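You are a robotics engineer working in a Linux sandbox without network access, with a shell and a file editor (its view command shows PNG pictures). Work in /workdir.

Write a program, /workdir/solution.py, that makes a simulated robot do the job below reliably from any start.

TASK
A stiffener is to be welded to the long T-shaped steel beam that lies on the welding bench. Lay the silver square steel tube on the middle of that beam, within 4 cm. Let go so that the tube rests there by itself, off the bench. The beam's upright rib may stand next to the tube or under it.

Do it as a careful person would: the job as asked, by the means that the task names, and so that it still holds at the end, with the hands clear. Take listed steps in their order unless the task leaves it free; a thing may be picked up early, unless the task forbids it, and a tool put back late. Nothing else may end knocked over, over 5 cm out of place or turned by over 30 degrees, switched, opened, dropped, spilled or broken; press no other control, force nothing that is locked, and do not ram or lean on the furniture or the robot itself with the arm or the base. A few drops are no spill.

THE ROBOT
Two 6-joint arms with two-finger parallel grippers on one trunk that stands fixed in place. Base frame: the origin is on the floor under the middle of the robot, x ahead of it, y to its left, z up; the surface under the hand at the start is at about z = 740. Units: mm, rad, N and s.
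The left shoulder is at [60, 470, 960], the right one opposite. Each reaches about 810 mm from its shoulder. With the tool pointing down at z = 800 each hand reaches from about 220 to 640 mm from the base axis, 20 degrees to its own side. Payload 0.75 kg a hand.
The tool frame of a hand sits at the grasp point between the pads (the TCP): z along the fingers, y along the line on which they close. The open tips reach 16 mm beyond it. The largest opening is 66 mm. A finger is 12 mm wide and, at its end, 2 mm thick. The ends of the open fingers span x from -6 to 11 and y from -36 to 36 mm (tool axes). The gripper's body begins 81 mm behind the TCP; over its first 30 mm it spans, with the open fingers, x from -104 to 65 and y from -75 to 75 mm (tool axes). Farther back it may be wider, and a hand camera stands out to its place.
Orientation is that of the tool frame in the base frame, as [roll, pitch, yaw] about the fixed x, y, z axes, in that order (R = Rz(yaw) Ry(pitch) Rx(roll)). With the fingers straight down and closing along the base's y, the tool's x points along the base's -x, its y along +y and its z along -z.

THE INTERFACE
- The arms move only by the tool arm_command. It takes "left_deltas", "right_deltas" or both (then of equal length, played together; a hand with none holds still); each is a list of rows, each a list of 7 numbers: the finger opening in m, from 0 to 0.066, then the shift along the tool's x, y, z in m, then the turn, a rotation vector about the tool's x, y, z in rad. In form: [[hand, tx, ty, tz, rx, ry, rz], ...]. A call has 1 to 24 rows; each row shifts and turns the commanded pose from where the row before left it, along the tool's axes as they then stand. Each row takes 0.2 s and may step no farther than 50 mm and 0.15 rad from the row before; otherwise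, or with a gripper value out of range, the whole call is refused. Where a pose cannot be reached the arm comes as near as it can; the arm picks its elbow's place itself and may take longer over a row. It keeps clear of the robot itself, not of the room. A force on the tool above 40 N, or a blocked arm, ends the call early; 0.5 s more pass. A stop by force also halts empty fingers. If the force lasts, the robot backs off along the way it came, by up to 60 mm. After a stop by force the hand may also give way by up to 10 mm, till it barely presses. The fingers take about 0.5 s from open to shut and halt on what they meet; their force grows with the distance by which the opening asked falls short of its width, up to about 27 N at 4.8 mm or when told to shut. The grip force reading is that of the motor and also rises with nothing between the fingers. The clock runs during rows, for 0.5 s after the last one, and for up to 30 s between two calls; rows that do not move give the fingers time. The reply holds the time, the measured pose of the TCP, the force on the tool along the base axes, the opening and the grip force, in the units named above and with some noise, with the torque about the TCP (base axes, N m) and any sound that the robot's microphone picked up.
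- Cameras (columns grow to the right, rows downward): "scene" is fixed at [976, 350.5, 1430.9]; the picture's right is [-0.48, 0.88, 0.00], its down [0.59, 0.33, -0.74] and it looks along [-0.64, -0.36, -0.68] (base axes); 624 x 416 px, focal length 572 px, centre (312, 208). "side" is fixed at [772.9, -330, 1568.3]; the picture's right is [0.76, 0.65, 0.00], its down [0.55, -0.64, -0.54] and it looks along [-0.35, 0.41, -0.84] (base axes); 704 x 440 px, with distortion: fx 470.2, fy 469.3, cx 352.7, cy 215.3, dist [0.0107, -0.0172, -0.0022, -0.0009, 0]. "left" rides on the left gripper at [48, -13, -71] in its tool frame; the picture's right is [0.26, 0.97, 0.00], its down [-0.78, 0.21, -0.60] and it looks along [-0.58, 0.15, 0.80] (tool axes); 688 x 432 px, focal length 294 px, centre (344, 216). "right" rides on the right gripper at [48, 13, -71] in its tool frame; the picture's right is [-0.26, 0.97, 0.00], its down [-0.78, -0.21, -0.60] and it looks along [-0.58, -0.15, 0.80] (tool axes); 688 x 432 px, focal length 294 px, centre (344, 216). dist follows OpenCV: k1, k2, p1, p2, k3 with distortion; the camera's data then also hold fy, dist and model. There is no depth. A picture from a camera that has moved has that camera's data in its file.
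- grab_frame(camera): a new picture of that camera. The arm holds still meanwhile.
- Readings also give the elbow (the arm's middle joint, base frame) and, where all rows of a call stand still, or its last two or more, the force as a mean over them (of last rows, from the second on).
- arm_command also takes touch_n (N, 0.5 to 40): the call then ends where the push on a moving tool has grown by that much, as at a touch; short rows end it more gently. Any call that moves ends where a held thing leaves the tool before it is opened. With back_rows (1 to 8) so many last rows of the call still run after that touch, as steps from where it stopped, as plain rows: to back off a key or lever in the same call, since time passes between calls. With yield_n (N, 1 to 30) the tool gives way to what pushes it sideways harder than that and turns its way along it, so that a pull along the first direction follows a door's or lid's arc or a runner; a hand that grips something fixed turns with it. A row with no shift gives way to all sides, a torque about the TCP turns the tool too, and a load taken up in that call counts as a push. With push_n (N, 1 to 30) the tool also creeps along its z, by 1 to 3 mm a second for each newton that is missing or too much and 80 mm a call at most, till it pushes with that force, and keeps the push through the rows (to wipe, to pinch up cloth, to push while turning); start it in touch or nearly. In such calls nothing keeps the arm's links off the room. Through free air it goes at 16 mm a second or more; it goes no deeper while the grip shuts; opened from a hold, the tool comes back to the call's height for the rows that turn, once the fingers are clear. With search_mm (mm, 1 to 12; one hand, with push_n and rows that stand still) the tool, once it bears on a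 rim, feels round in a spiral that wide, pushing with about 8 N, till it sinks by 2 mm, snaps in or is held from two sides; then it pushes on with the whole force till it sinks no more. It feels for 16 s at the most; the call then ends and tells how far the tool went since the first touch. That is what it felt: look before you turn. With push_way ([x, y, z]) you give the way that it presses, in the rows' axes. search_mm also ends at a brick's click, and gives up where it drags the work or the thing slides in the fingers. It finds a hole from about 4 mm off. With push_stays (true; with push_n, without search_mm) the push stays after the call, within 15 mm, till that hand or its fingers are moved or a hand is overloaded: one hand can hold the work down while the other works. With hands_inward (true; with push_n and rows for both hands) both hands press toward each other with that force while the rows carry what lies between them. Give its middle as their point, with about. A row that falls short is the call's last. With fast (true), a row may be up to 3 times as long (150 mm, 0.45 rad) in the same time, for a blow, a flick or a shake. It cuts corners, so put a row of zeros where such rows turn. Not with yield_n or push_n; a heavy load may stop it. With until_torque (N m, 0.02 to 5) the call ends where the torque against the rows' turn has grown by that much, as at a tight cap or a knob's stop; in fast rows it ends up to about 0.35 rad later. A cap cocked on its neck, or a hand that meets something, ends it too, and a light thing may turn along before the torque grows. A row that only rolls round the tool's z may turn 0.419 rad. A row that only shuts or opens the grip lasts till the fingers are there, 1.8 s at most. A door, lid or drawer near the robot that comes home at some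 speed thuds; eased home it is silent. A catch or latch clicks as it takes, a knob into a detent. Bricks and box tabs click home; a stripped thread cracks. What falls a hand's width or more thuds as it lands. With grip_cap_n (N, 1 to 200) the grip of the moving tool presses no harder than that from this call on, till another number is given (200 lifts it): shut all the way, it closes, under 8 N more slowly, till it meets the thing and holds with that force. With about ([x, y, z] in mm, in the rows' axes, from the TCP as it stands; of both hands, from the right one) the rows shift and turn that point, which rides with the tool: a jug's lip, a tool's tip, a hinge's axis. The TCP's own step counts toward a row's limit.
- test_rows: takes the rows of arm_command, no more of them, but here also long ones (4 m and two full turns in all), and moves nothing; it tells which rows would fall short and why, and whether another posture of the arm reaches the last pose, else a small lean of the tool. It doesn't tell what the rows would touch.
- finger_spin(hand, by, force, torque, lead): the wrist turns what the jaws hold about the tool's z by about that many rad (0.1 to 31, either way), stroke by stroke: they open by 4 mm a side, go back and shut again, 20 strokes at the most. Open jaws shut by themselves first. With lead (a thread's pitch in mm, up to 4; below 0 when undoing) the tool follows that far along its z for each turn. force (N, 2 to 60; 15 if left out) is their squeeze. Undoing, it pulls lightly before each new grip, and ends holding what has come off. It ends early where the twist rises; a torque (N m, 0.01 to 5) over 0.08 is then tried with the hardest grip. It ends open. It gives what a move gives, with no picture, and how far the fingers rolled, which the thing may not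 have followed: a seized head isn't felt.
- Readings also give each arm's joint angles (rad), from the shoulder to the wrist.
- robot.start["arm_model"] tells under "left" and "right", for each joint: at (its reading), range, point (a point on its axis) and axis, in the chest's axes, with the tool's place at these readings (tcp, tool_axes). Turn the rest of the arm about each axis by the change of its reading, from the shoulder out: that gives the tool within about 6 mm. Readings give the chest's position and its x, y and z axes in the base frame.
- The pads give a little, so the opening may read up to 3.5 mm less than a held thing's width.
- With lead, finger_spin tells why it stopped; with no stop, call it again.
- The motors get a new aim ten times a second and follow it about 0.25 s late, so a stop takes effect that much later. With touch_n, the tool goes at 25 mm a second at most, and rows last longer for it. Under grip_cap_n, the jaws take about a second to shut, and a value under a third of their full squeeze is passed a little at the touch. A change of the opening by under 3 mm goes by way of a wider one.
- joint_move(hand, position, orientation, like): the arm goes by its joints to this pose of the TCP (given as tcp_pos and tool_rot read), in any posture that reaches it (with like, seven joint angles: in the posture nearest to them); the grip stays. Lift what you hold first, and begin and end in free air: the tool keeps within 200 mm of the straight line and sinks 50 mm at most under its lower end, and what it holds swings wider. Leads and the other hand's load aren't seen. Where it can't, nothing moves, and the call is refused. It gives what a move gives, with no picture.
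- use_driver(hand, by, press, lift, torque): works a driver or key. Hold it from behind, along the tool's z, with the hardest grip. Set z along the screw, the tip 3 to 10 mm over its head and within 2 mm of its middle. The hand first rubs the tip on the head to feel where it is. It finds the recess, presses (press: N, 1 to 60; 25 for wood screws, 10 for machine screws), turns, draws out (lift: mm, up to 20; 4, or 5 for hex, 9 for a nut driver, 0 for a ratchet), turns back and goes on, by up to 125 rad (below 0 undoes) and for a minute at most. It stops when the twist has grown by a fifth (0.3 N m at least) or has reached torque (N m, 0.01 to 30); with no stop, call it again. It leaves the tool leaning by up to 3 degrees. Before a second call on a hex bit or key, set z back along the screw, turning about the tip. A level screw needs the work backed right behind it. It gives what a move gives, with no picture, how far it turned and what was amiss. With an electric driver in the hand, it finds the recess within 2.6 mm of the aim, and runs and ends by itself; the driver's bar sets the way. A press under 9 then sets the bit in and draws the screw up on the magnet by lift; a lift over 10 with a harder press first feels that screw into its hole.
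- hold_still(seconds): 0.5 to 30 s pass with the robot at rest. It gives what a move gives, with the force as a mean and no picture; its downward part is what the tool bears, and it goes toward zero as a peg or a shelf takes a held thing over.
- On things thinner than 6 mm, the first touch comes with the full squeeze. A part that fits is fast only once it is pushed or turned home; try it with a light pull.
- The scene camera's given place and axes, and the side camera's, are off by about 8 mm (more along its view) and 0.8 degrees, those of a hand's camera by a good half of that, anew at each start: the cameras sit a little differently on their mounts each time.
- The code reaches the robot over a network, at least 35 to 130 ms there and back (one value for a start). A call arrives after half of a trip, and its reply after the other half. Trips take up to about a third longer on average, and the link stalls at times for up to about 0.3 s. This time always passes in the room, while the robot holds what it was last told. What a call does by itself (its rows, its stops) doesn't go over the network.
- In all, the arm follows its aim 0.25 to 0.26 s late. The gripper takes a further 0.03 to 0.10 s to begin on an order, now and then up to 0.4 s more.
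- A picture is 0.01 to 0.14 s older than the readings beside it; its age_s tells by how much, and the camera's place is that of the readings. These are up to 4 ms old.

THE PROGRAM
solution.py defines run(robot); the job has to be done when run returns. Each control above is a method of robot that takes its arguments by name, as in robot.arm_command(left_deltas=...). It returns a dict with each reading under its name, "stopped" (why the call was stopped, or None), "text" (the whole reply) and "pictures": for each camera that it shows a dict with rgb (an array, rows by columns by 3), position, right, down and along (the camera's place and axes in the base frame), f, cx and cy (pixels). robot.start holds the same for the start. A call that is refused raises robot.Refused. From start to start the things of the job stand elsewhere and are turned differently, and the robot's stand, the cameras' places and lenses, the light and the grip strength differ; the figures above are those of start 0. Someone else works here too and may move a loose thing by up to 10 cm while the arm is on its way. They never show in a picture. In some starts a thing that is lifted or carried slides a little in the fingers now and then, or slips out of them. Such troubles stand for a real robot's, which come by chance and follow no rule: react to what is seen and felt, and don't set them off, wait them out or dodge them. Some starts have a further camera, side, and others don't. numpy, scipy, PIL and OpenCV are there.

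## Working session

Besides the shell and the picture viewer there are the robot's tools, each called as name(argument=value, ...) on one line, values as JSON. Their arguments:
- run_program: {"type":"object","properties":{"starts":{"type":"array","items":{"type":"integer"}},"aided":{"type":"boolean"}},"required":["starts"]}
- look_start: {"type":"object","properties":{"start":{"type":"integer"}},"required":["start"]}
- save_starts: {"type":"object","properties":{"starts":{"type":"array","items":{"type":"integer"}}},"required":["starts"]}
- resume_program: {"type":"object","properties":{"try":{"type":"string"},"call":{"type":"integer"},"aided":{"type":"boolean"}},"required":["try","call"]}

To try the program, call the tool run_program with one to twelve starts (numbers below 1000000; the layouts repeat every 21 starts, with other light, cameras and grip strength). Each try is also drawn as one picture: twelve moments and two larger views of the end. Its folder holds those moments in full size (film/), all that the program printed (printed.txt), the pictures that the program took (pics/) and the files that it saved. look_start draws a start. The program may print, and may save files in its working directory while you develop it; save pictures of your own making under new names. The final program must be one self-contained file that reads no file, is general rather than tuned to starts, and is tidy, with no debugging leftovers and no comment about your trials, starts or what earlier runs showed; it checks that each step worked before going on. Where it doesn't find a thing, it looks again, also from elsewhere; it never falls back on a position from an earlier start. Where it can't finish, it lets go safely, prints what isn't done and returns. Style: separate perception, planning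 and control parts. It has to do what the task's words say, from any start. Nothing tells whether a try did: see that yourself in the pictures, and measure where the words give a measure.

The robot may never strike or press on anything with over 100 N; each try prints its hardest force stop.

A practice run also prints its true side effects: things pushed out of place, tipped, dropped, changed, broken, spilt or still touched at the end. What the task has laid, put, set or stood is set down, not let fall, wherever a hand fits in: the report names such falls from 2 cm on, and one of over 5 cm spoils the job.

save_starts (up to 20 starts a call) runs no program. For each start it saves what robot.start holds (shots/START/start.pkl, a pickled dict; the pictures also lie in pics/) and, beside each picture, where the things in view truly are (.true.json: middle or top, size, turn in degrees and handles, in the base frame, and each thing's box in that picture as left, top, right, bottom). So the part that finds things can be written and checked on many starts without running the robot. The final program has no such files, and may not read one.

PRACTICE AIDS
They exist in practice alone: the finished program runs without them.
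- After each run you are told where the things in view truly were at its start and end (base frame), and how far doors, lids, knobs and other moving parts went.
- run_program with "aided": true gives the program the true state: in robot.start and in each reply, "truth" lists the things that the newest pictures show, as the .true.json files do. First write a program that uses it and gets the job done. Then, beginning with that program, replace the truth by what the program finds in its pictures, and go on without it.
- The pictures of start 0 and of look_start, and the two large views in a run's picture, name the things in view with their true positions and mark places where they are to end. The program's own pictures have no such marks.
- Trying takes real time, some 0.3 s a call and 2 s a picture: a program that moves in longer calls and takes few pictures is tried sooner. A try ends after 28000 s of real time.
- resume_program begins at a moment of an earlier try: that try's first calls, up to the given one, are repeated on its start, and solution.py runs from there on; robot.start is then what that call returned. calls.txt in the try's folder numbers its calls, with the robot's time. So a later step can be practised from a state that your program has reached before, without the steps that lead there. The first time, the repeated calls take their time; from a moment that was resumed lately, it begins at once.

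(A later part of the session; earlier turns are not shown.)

View /tmp/m0.png

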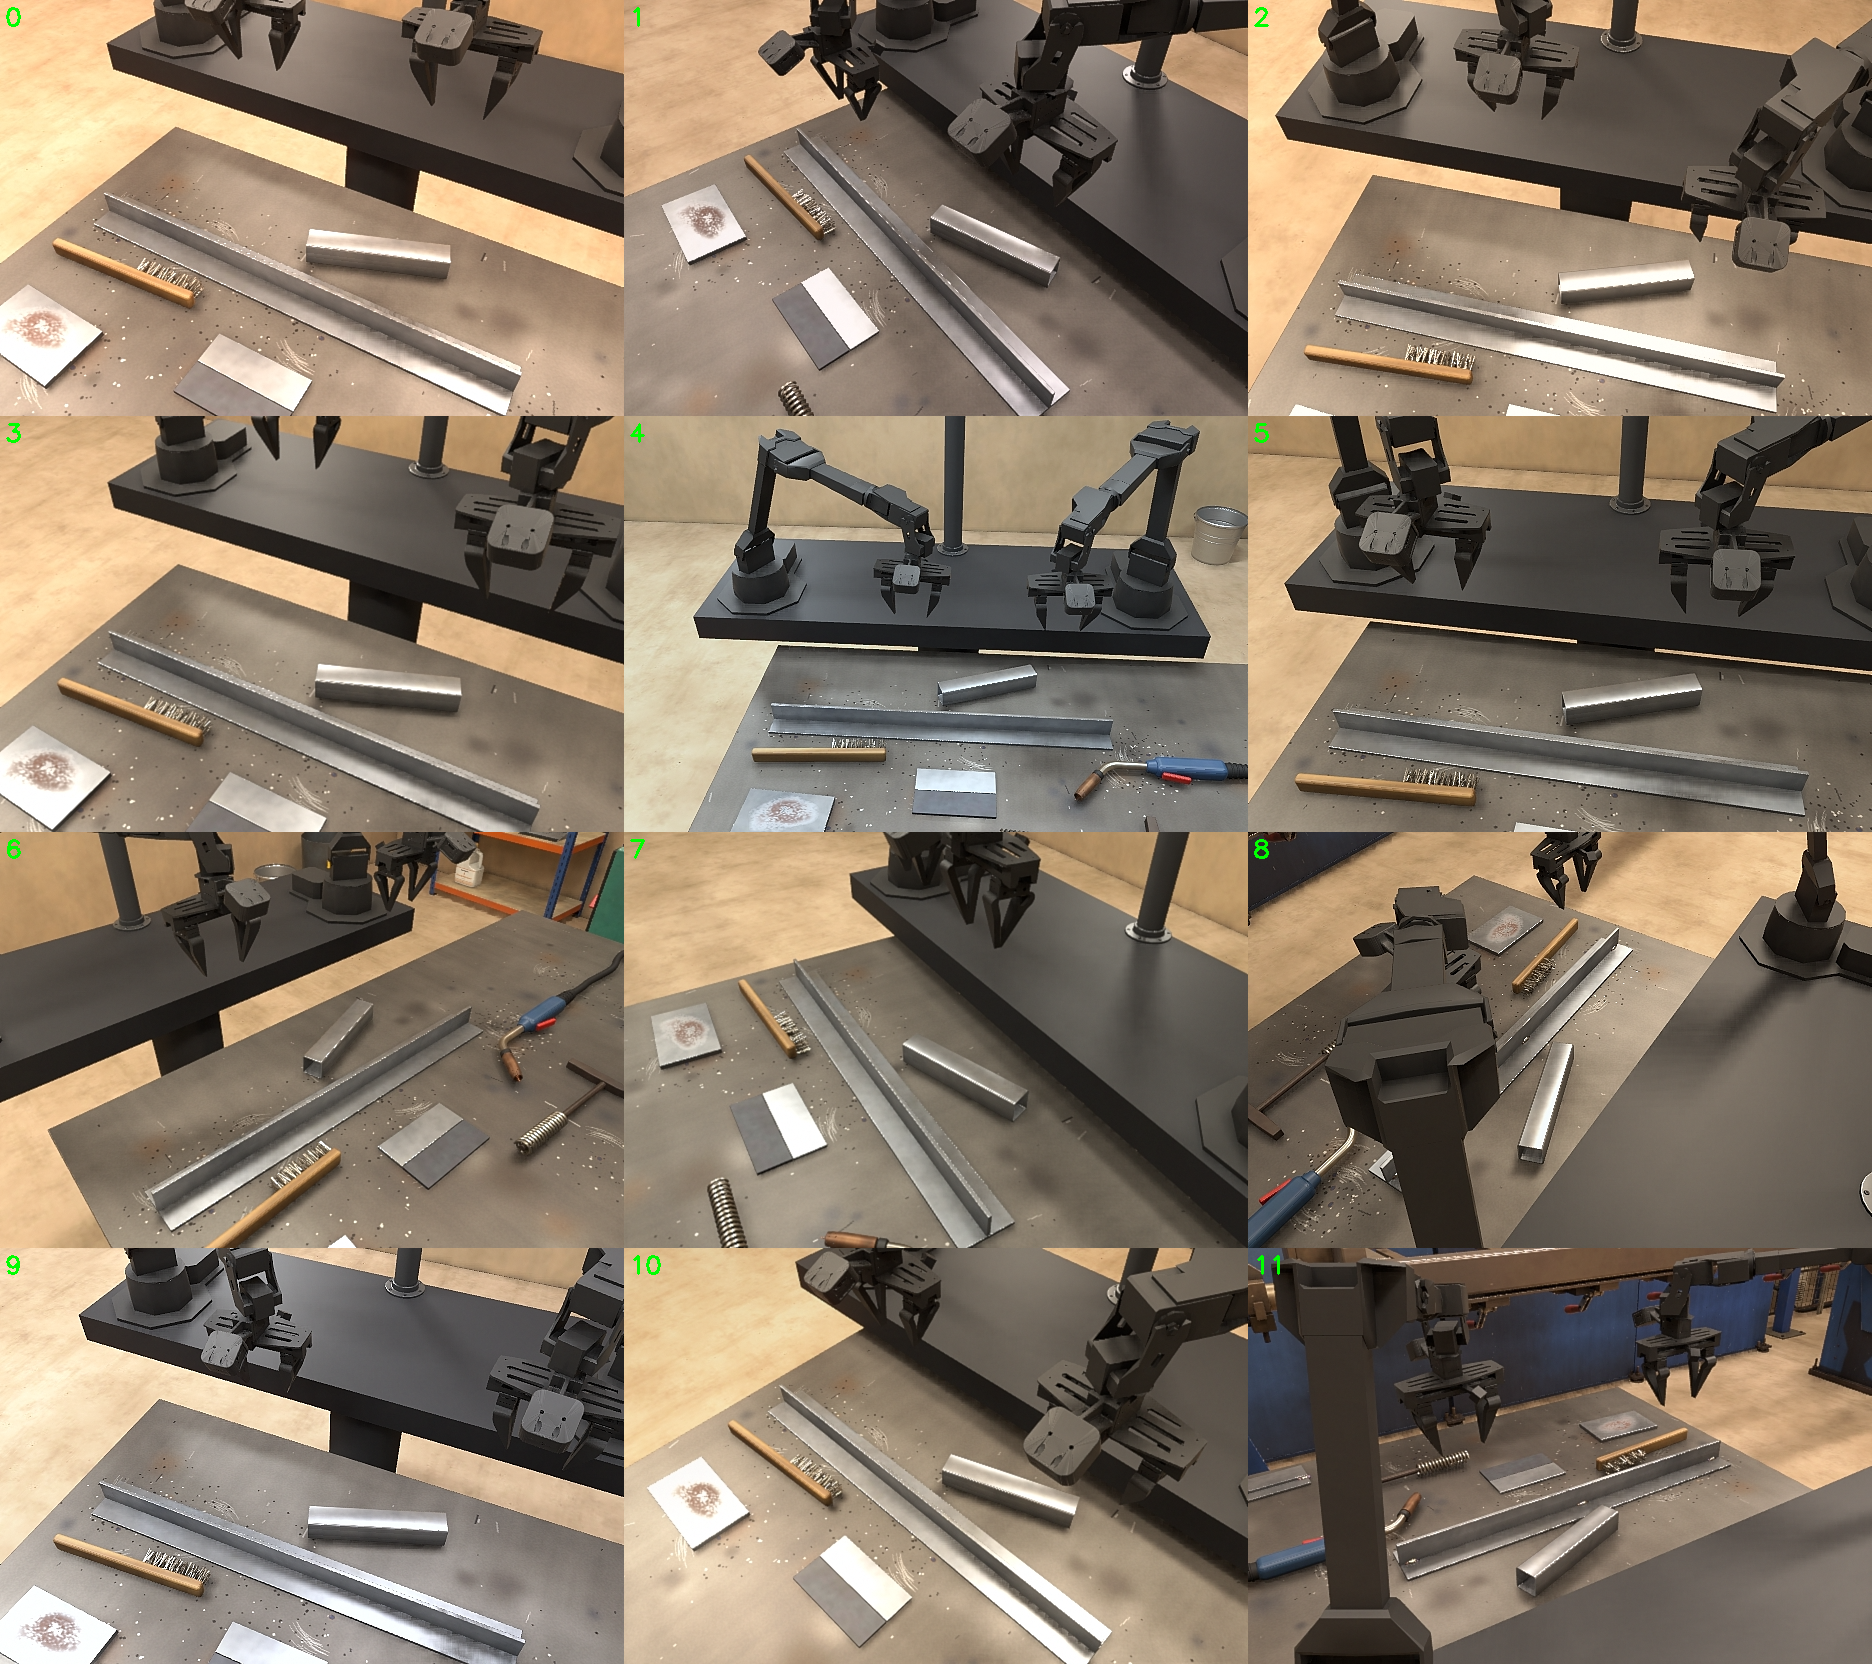

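View /tmp/m1.png

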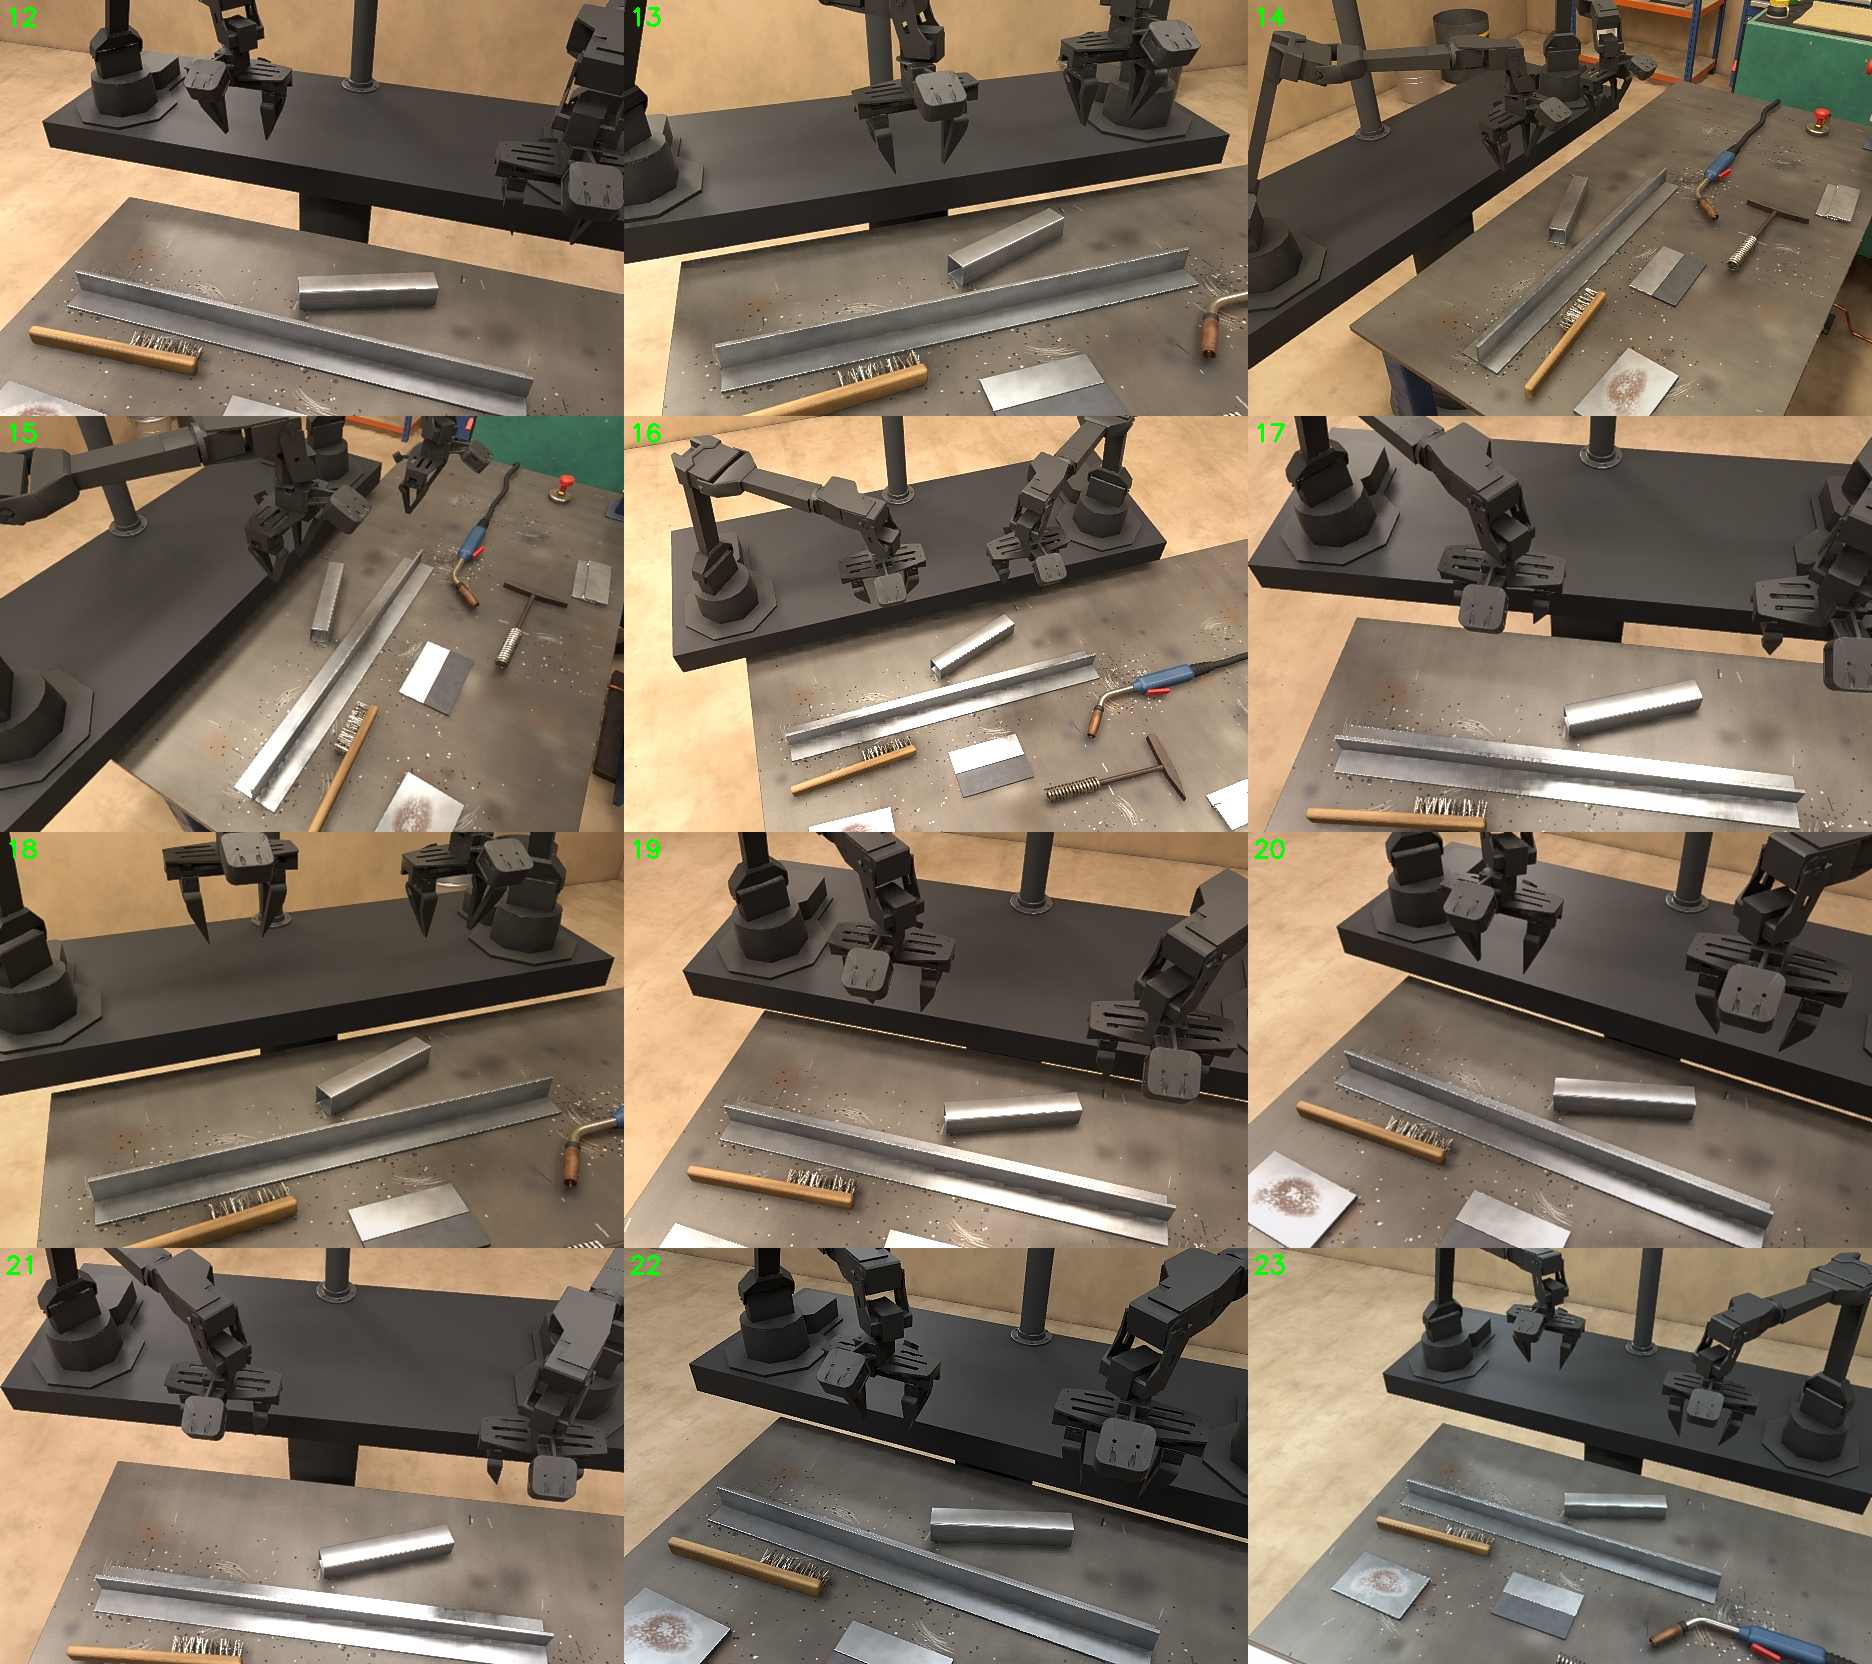

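```bash
cd /workdir; cat > solution.py <<'E'
import numpy as np, pickle
from scipy.spatial.transform import Rotation as Rot
LOG=[]
def rpy(v): return Rot.from_euler('xyz',v).as_matrix()
def down(yaw):
    c,s=np.cos(yaw),np.sin(yaw)
    x=np.array([c,s,0.]);z=np.array([0,0,-1.]);return np.column_stack([x,np.cross(z,x),z])
class Arm:
    def __init__(s,robot,h):
        s.r=robot;s.h=h;s.last=robot.start;s.p,s.R=s.pose();s.g=0.066
    def pose(s): return np.array(s.last[s.h+'_tcp_pos']),rpy(s.last[s.h+'_tool_rot'])
    def go(s,p,R,g=None,step=30,tag='',**kw):
        if g is not None: s.g=g
        p=np.array(p,float)
        rv=Rot.from_matrix(s.R.T@R).as_rotvec()
        n=int(max(1,np.ceil(np.linalg.norm(p-s.p)/step),np.ceil(np.linalg.norm(rv)/0.12)))
        rows=[]
        for i in range(n):
            Ri=s.R@Rot.from_rotvec(rv*i/n).as_matrix()
            rows.append([s.g,*(Ri.T@(p-s.p)/n/1000),*(rv/n)])
        rows=[[float(x) for x in r] for r in rows]
        s.last=s.r.arm_command(**{s.h+'_deltas':rows},**kw)
        s.p,s.R=p,R
        s.rep(tag)
    def rep(s,tag):
        q,Q=s.pose();l=s.last;h=s.h
        print(tag,'t',l['time'],'cmd',s.p.round(1),'err',(q-s.p).round(1),'rot',np.degrees(Rot.from_matrix(Q@s.R.T).as_rotvec()).round(1),'F',l[h+'_ft_force'],'T',l[h+'_wrist_torque'],'w',l[h+'_gripper_width'],l[h+'_finger_force'],l['stopped'],list(l.get('pictures',{})))
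        for t in l.get('truth',[]) :
            if t['name'] in('box tube',): print('    ',t)
        LOG.append((tag,l))
    def look(s,tag,cam=None):
        s.last=s.r.grab_frame(camera=cam or s.h); s.rep(tag)
def run(robot):
    print(robot.start['truth'])
    tr=robot.start['truth']
    T={t['name']:t for t in tr}
    tube=np.array(T['box tube']['centre']);ty=np.radians(T['box tube']['yaw']+180)
    beam=np.array(T['tee beam']['centre']);by=np.radians(T['tee beam']['yaw']+180)
    r=Arm(robot,'right'); r.go([300,-330,1080],r.R,tag='park')
    print(r.last['text'])
    a=Arm(robot,'left')
    ax=np.array([np.cos(ty),np.sin(ty),0])
    a.go(tube+[0,0,240]+ax*100,down(ty),tag='high');a.look('high')
    a.go(tube+[0,0,140]+ax*80,down(ty),tag='mid');a.look('mid')
    a.go(tube+[0,0,70],down(ty),tag='low');a.look('low')
    a.go(tube+[0,0,45],down(ty),tag='low2');a.look('low2')
    a.go(tube+[0,0,20],down(ty),tag='grasp',step=10);a.look('grasp')
    a.go(a.p,a.R,g=0,tag='shut');a.look('shut')
    a.go(a.p+[0,0,30],a.R,tag='lift',step=10);a.look('lift')
    a.go(a.p+[0,0,40],a.R,tag='lift2',step=10);a.look('lift2')
    a.go(beam+[-32,0,87],down(by),tag='over',step=15);a.look('over');a.look('over','scene');a.look('over','side')
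    a.go(beam+[-32,0,60],down(by),tag='over2',step=10);a.look('over2')
    a.go(beam+[-32,0,40],down(by),tag='over3',step=10);a.look('over3')
    a.go(beam+[-32,0,28],down(by),tag='over4',step=5);a.look('over4')
    a.go(beam+[-32,0,20],down(by),tag='over5',step=5);a.look('over5')
    a.go(a.p,a.R,g=0.046,tag='open');a.look('open')
    a.go(a.p+[0,0,60],a.R,tag='up',step=10);a.look('up')
    a.go(a.p+[0,100,100],a.R,g=0.066,tag='up2');a.look('up2')
    print(a.last['text'])
    pickle.dump(LOG,open('log.pkl','wb'))
E
```

```text
(no output)
```

run_program(starts=[0], aided=true)

```text
start 0: the program crashed; ended at 5 s after 3 calls; force stops 0; side effects: none; picture: runs/003_start0/film.png
truly, at the start (base frame, mm): box tube middle [390.0, 150.0, 760.0], turned -70.0 degrees; tee beam middle [510.0, 50.0, 763.0], turned -90.0 degrees; wire brush middle [600.0, -179.0, 754.0], turned 94.0 degrees; gas nozzle middle [658.0, 331.0, 756.0], turned 50.0 degrees; bright steel plate middle [650.0, 90.0, 743.0], turned -90.0 degrees
truly, at the end (base frame, mm): box tube middle [390.0, 150.0, 760.0], turned -70.0 degrees; tee beam middle [510.0, 50.0, 763.0], turned -90.0 degrees; gas nozzle middle [658.0, 331.0, 756.0], turned 50.0 degrees; bright steel plate middle [650.0, 90.0, 743.0], turned -90.0 degrees; welding torch middle [624.0, 494.0, 756.0], turned 50.0 degrees; torch trigger middle [626.0, 500.0, 756.0], turned to -0.0 degrees (shut 0.0, open 11.0)
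truly, parts that move: torch trigger turns from 0 (shut) to 11 (open) degrees: -0 at the start, -0 to -0 on the way, -0 at the end
]}, {'name': 'gas nozzle', 'centre': [658.0, 331.0, 756.0], 'size': [21.0, 20.0, 60.0], 'yaw': 50.0, 'tilt': 90, 'foot_top_z': [746.0, 766.0]}, {'name': 'bright steel plate', 'centre': [650.0, 90.0, 743.0], 'size': [150.0, 50.0, 6.0], 'yaw': -90.0, 'tilt': 0, 'foot_top_z': [740.0, 746.0]}]
park t 2.4 cmd [ 300. -330. 1080.] err [ 3.7  2.6 -1.7] rot [ 0.2  0.4 -0. ] F [12.6, 8.3, 5.1] T [0.16, -0.37, -0.01] w 66.0 0.0 None []
     {'name': 'box tube', 'centre': [390.0, 150.0, 760.0], 'size': [220.0, 40.0, 40.0], 'yaw': -70.0, 'tilt': 0, 'foot_top_z': [740.0, 780.0]}
time: 2.4
left_tcp_pos: [355.4, 221.0, 1043.8]
left_tool_rot: [3.135, -0.009, 3.141]
left_ft_force: [0.3, -0.2, 0.4]
left_wrist_torque: [-0.06, 0.03, -0.02]
left_gripper_width: 65.8
left_finger_force: 0.0
left_joint angles: [0.7, 0.098, 0.0, 1.503, 0.002, 1.552, 0.698]
left_elbow: [127.6, 412.9, 1254.3]
right_tcp_pos: [303.7, -327.4, 1078.3]
right_tool_rot: [-3.136, -0.014, -3.14]
right_ft_force: [12.6, 8.3, 5.1]
right_wrist_torque: [0.16, -0.37, -0.01]
right_gripper_width: 66.0
right_finger_force: 0.0
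right_joint angles: [0.529, -0.243, 0.0, 1.772, 0.002, 1.628, 0.525]
right_elbow: [47.9, -476.9, 1264.4]
right joints allow a turn about the tool's z of: [2.443, -3.491]
chest position: [-0.0, 0.0, 959.9]
chest axes: [[1.0, 0.0, 0.0], [0.0, 1.0, 0.0], [0.0, 0.0, 1.0]]
high t 5.2 cmd [ 355.8  244.  1000. ] err [ 0.1 -1.4 -6.9] rot [0.8 1.1 0. ] F [13.4, -10.9, 2.3] T [0.18, 0.42, 0.03] w 65.8 0.1 None []
     {'name': 'box tube', 'centre': [390.0, 150.0, 760.0], 'size': [220.0, 40.0, 40.0], 'yaw': -70.0, 'tilt': 0, 'foot_top_z': [740.0, 780.0]}
Traceback (most recent call last):
  File "solution.py", line 43, in run
    a.go(tube+[0,0,240]+ax*100,down(ty),tag='high');a.look('high')
                                                    ~~~~~~^^^^^^^^
  File "solution.py", line 32, in look
    s.last=s.r.grab_frame(camera=cam or s.h); s.rep(tag)
                                              ~~~~~^^^^^
  File "solution.py", line 26, in rep
    q,Q=s.pose();l=s.last;h=s.h
        ~~~~~~^^
  File "solution.py", line 11, in pose
    def pose(s): return np.array(s.last[s.h+'_tcp_pos']),rpy(s.last[s.h+'_tool_rot'])
                                 ~~~~~~^^^^^^^^^^^^^^^^
KeyError: 'left_tcp_pos'
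```

```bash
cd /workdir; python - <<'E'
s=open('solution.py').read()
s=s.replace("s.last=s.r.grab_frame(camera=cam or s.h); s.rep(tag)","l=s.r.grab_frame(camera=cam or s.h); LOG.append(('pic_'+tag,l))\n        if tag=='high': print(l.keys(),l['text'])")
s=s.replace("print(robot.start['truth'])","pass").replace("print(r.last['text'])","pass").replace("print('    ',t)","print('    ',t['centre'],t['yaw'],t['tilt'],t['foot_top_z'])")
open('solution.py','w').write(s)
E
```

```text
(no output)
```

run_program(starts=[0], aided=true)

```text
start 0: the program ran to its end; ended at 28 s after 35 calls; force stops 0; side effects: none; picture: runs/004_start0/film.png
truly, at the start (base frame, mm): box tube middle [390.0, 150.0, 760.0], turned -70.0 degrees; tee beam middle [510.0, 50.0, 763.0], turned -90.0 degrees; wire brush middle [600.0, -179.0, 754.0], turned 94.0 degrees; gas nozzle middle [658.0, 331.0, 756.0], turned 50.0 degrees; bright steel plate middle [650.0, 90.0, 743.0], turned -90.0 degrees
truly, at the end (base frame, mm): box tube middle [482.0, 53.0, 766.0], turned -92.0 degrees; tee beam middle [513.0, 48.0, 763.0], turned -90.0 degrees; bright steel plate middle [650.0, 90.0, 743.0], turned -90.0 degrees; dark steel plate middle [701.0, 90.0, 743.0], turned -90.0 degrees; gas nozzle middle [658.0, 331.0, 756.0], turned 50.0 degrees; wire brush middle [600.0, -179.0, 754.0], turned 94.0 degrees; chipping hammer middle [782.0, 305.0, 753.0], turned 88.0 degrees; torch trigger middle [626.0, 500.0, 756.0], turned to -0.0 degrees (shut 0.0, open 11.0); welding torch middle [624.0, 494.0, 756.0], turned 50.0 degrees
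truly, parts that move: torch trigger turns from 0 (shut) to 11 (open) degrees: -0 at the start, -0 to -0 on the way, -0 at the end
   [385.0, 159.0, 762.0] -72.0 1 [741.0, 783.0]
lift2 t 15.4 cmd [390. 150. 850.] err [ -5.3   5.7 -23.1] rot [ 1.9  2.  -0. ] F [0.3, -0.6, -15.2] T [-0.25, -0.33, -0.03] w 39.9 25.8 None []
     [385.0, 160.0, 801.0] -72.0 1 [779.0, 823.0]
over t 18.0 cmd [478.  50. 850.] err [ 0.1  3.  -4.3] rot [0.5 0.4 0.5] F [-22.1, 23.7, -7.1] T [-0.27, -0.19, 0.02] w 39.6 25.0 None []
     [480.0, 57.0, 813.0] -92.0 1 [792.0, 834.0]
over2 t 19.6 cmd [478.  50. 823.] err [ 0.8  1.5 -1.2] rot [0.3 0.2 0.4] F [4.9, -3.6, -0.1] T [0.26, 0.32, 0.05] w 39.6 25.5 None []
     [481.0, 55.0, 789.0] -92.0 1 [769.0, 810.0]
over3 t 20.7 cmd [478.  50. 803.] err [ 0.7  1.6 -1.3] rot [0.3 0.2 0.3] F [4.2, -3.9, 0.2] T [0.22, 0.29, 0.02] w 39.6 25.0 None []
     [481.0, 55.0, 769.0] -92.0 1 [749.0, 790.0]
over4 t 22.1 cmd [478.  50. 791.] err [0.7 0.9 7.5] rot [ 0.2 -0.   0.3] F [-12.6, 12.4, 8.6] T [0.45, 0.58, 0.03] w 39.6 25.4 None []
     [481.0, 55.0, 766.0] -92.0 1 [746.0, 787.0]
over5 t 23.2 cmd [478.  50. 783.] err [ 2.9 -1.2 14.9] rot [-0.4 -0.6  0.3] F [-7.3, 7.7, 12.7] T [0.35, 0.67, 0.03] w 39.6 25.6 None []
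     [483.0, 53.0, 766.0] -92.0 0 [746.0, 786.0]
open t 24.3 cmd [478.  50. 783.] err [ 2.3 -2.8 10.4] rot [-0.6 -0.7  0.3] F [3.2, -4.2, 9.7] T [0.43, 0.09, 0.03] w 45.4 0.1 None []
     [485.0, 51.0, 766.0] -92.0 0 [746.0, 786.0]
up t 26.3 cmd [478.  50. 843.] err [ -2.4   3.4 -21.6] rot [1.5 1.4 0.3] F [-3.6, 4.0, -7.4] T [-0.23, -0.33, -0.04] w 45.7 0.2 None []
     [482.0, 53.0, 766.0] -92.0 0 [746.0, 786.0]
up2 t 28.1 cmd [478. 150. 943.] err [  1.2  -2.3 -16.3] rot [0.9 1.  0. ] F [19.8, -15.6, 0.0] T [-0.19, -0.46, -0.01] w 65.8 0.0 None []
     [482.0, 53.0, 766.0] -92.0 0 [746.0, 786.0]
time: 28.1
left_tcp_pos: [479.2, 147.7, 926.7]
left_tool_rot: [-3.124, -0.016, 1.571]
left_ft_force: [19.8, -15.6, 0.0]
left_wrist_torque: [-0.19, -0.46, -0.01]
left_gripper_width: 65.8
left_finger_force: 0.0
left_joint angles: [0.656, 0.681, 0.0, 0.99, -0.002, 1.496, -0.915]
left_elbow: [247.5, 326.3, 1153.7]
right_tcp_pos: [300.6, -330.5, 1079.0]
right_tool_rot: [-3.135, -0.018, -3.142]
right_ft_force: [4.3, 1.8, -0.2]
right_wrist_torque: [0.03, -0.04, -0.03]
right_gripper_width: 66.0
right_finger_force: 0.1
right_joint angles: [0.524, -0.255, 0.0, 1.78, 0.003, 1.634, 0.524]
right_elbow: [45.5, -476.5, 1265.4]
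left joints allow a turn about the tool's z of: [2.094, -3.84]
chest position: [-0.0, 0.0, 959.9]
chest axes: [[1.0, 0.0, 0.0], [0.0, 1.0, 0.0], [0.0, 0.0, 1.0]]
```

```bash
cd /workdir; head -30 runs/004_start0/printed.txt; ls runs/004_start0 runs/004_start0/pics | head -70; cat runs/004_start0/calls.txt | cut -c1-200 | head; cat > mont.py <<'E'
import sys,cv2,numpy as np,os
out=sys.argv[1];cols=int(sys.argv[2]);sc=float(sys.argv[3]);fs=sys.argv[4:]
ims=[]
for f in fs:
    im=cv2.imread(f);c=np.zeros((440,704,3),np.uint8)
    if im.shape[0]>440 or im.shape[1]>704:
        k=min(440/im.shape[0],704/im.shape[1]);im=cv2.resize(im,None,fx=k,fy=k,interpolation=cv2.INTER_AREA)
    c[:im.shape[0],:im.shape[1]]=im[:440,:704]
    c=cv2.resize(c,None,fx=sc,fy=sc,interpolation=cv2.INTER_AREA if sc<1 else cv2.INTER_CUBIC)
    cv2.putText(c,f[-34:],(5,c.shape[0]-8),0,0.5,(0,255,0),1);ims.append(c)
while len(ims)%cols: ims.append(np.zeros_like(ims[0]))
cv2.imwrite(out,np.vstack([np.hstack(ims[i:i+cols]) for i in range(0,len(ims),cols)]))
E
python mont.py /tmp/m.png 3 0.9 $(ls runs/004_start0/pics/*left.png | head -15)
```

```text
park t 2.4 cmd [ 300. -330. 1080.] err [ 3.7  2.6 -1.6] rot [ 0.2  0.4 -0. ] F [12.6, 8.3, 5.1] T [0.16, -0.37, -0.01] w 66.0 0.0 None []
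     [390.0, 150.0, 760.0] -70.0 0 [740.0, 780.0]
high t 5.2 cmd [ 355.8  244.  1000. ] err [ 0.3 -1.7 -6.6] rot [0.8 1.1 0.2] F [13.7, -10.6, 2.4] T [0.18, 0.43, 0.03] w 65.8 0.1 None []
     [390.0, 150.0, 760.0] -70.0 0 [740.0, 780.0]
dict_keys(['stopped', 'text', 'taken', 'truth', 'pictures']) taken
mid t 6.8 cmd [362.6 225.2 900. ] err [ 2.2 -0.3  7.5] rot [-0.4 -0.5  0.1] F [2.6, -0.7, 6.3] T [0.17, 0.34, 0.03] w 65.8 0.0 None []
     [390.0, 150.0, 760.0] -70.0 0 [740.0, 780.0]
low t 8.4 cmd [390. 150. 830.] err [-1.4  2.5  3.7] rot [0.3 0.  0.1] F [-10.0, 10.5, 3.2] T [0.27, 0.38, 0.08] w 65.8 0.0 None []
     [390.0, 150.0, 760.0] -70.0 0 [740.0, 780.0]
low2 t 9.3 cmd [390. 150. 805.] err [ 3.  -2.   7.6] rot [-0.2 -0.5  0. ] F [3.2, -2.0, 6.1] T [0.21, 0.36, 0.08] w 65.8 0.0 None []
     [390.0, 150.0, 760.0] -70.0 0 [740.0, 780.0]
grasp t 10.8 cmd [390. 150. 780.] err [ 3.2 -2.8  7.2] rot [-0.3 -0.6  0. ] F [2.2, -2.7, 5.2] T [0.37, 0.27, -0.04] w 65.8 0.0 None []
     [390.0, 150.0, 760.0] -70.0 0 [740.0, 780.0]
shut t 12.4 cmd [390. 150. 780.] err [ 2.6 -2.9  5.9] rot [-0.4 -0.4  0.1] F [1.1, -2.5, 7.8] T [0.38, 0.27, -0.01] w 40.2 27.4 None []
     [393.0, 151.0, 760.0] -70.0 0 [740.0, 780.0]
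lift t 13.8 cmd [390. 150. 810.] err [ -5.3   4.8 -21.6] rot [1.7 1.8 0. ] F [7.2, -7.6, -15.9] T [-0.32, -0.35, -0.02] w 39.9 26.1 None []
     [385.0, 159.0, 762.0] -72.0 1 [741.0, 783.0]
lift2 t 15.4 cmd [390. 150. 850.] err [ -5.3   5.7 -23.1] rot [ 1.9  2.  -0. ] F [0.3, -0.6, -15.2] T [-0.25, -0.33, -0.03] w 39.9 25.8 None []
     [385.0, 160.0, 801.0] -72.0 1 [779.0, 823.0]
over t 18.0 cmd [478.  50. 850.] err [ 0.1  3.  -4.3] rot [0.5 0.4 0.5] F [-22.1, 23.7, -7.1] T [-0.27, -0.19, 0.02] w 39.6 25.0 None []
     [480.0, 57.0, 813.0] -92.0 1 [792.0, 834.0]
over2 t 19.6 cmd [478.  50. 823.] err [ 0.8  1.5 -1.2] rot [0.3 0.2 0.4] F [4.9, -3.6, -0.1] T [0.26, 0.32, 0.05] w 39.6 25.5 None []
     [481.0, 55.0, 789.0] -92.0 1 [769.0, 810.0]
over3 t 20.7 cmd [478.  50. 803.] err [ 0.7  1.6 -1.3] rot [0.3 0.2 0.3] F [4.2, -3.9, 0.2] T [0.22, 0.29, 0.02] w 39.6 25.0 None []
     [481.0, 55.0, 769.0] -92.0 1 [749.0, 790.0]
over4 t 22.1 cmd [478.  50. 791.] err [0.7 0.9 7.5] rot [ 0.2 -0.   0.3] F [-12.6, 12.4, 8.6] T [0.45, 0.58, 0.03] w 39.6 25.4 None []
     [481.0, 55.0, 766.0] -92.0 1 [746.0, 787.0]
over5 t 23.2 cmd [478.  50. 783.] err [ 2.9 -1.2 14.9] rot [-0.4 -0.6  0.3] F [-7.3, 7.7, 12.7] T [0.35, 0.67, 0.03] w 39.6 25.6 None []
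     [483.0, 53.0, 766.0] -92.0 0 [746.0, 786.0]
open t 24.3 cmd [478.  50. 783.] err [ 2.3 -2.8 10.4] rot [-0.6 -0.7  0.3] F [3.2, -4.2, 9.7] T [0.43, 0.09, 0.03] w 45.4 0.1 None []
runs/004_start0:
calls.txt
film
film.png
log.pkl
pics
printed.txt
solution.py

runs/004_start0/pics:
000_left.json
000_left.png
000_right.json
000_right.png
000_scene.json
000_scene.png
000_side.json
000_side.png
004_left.json
004_left.png
006_left.json
006_left.png
008_left.json
008_left.png
010_left.json
010_left.png
013_left.json
013_left.png
015_left.json
015_left.png
017_left.json
017_left.png
019_left.json
019_left.png
022_left.json
022_left.png
023_scene.json
023_scene.png
024_side.json
024_side.png
026_left.json
026_left.png
028_left.json
028_left.png
030_left.json
030_left.png
032_left.json
032_left.png
035_left.json
035_left.png
037_left.json
037_left.png
039_left.json
039_left.png
1 2.4 s arm_command
2 5.2 s arm_command
3 5.3 s grab_frame
4 6.8 s arm_command
5 6.9 s grab_frame
6 8.4 s arm_command
7 8.5 s grab_frame
8 9.3 s arm_command
9 9.5 s grab_frame
10 10.8 s arm_command
```

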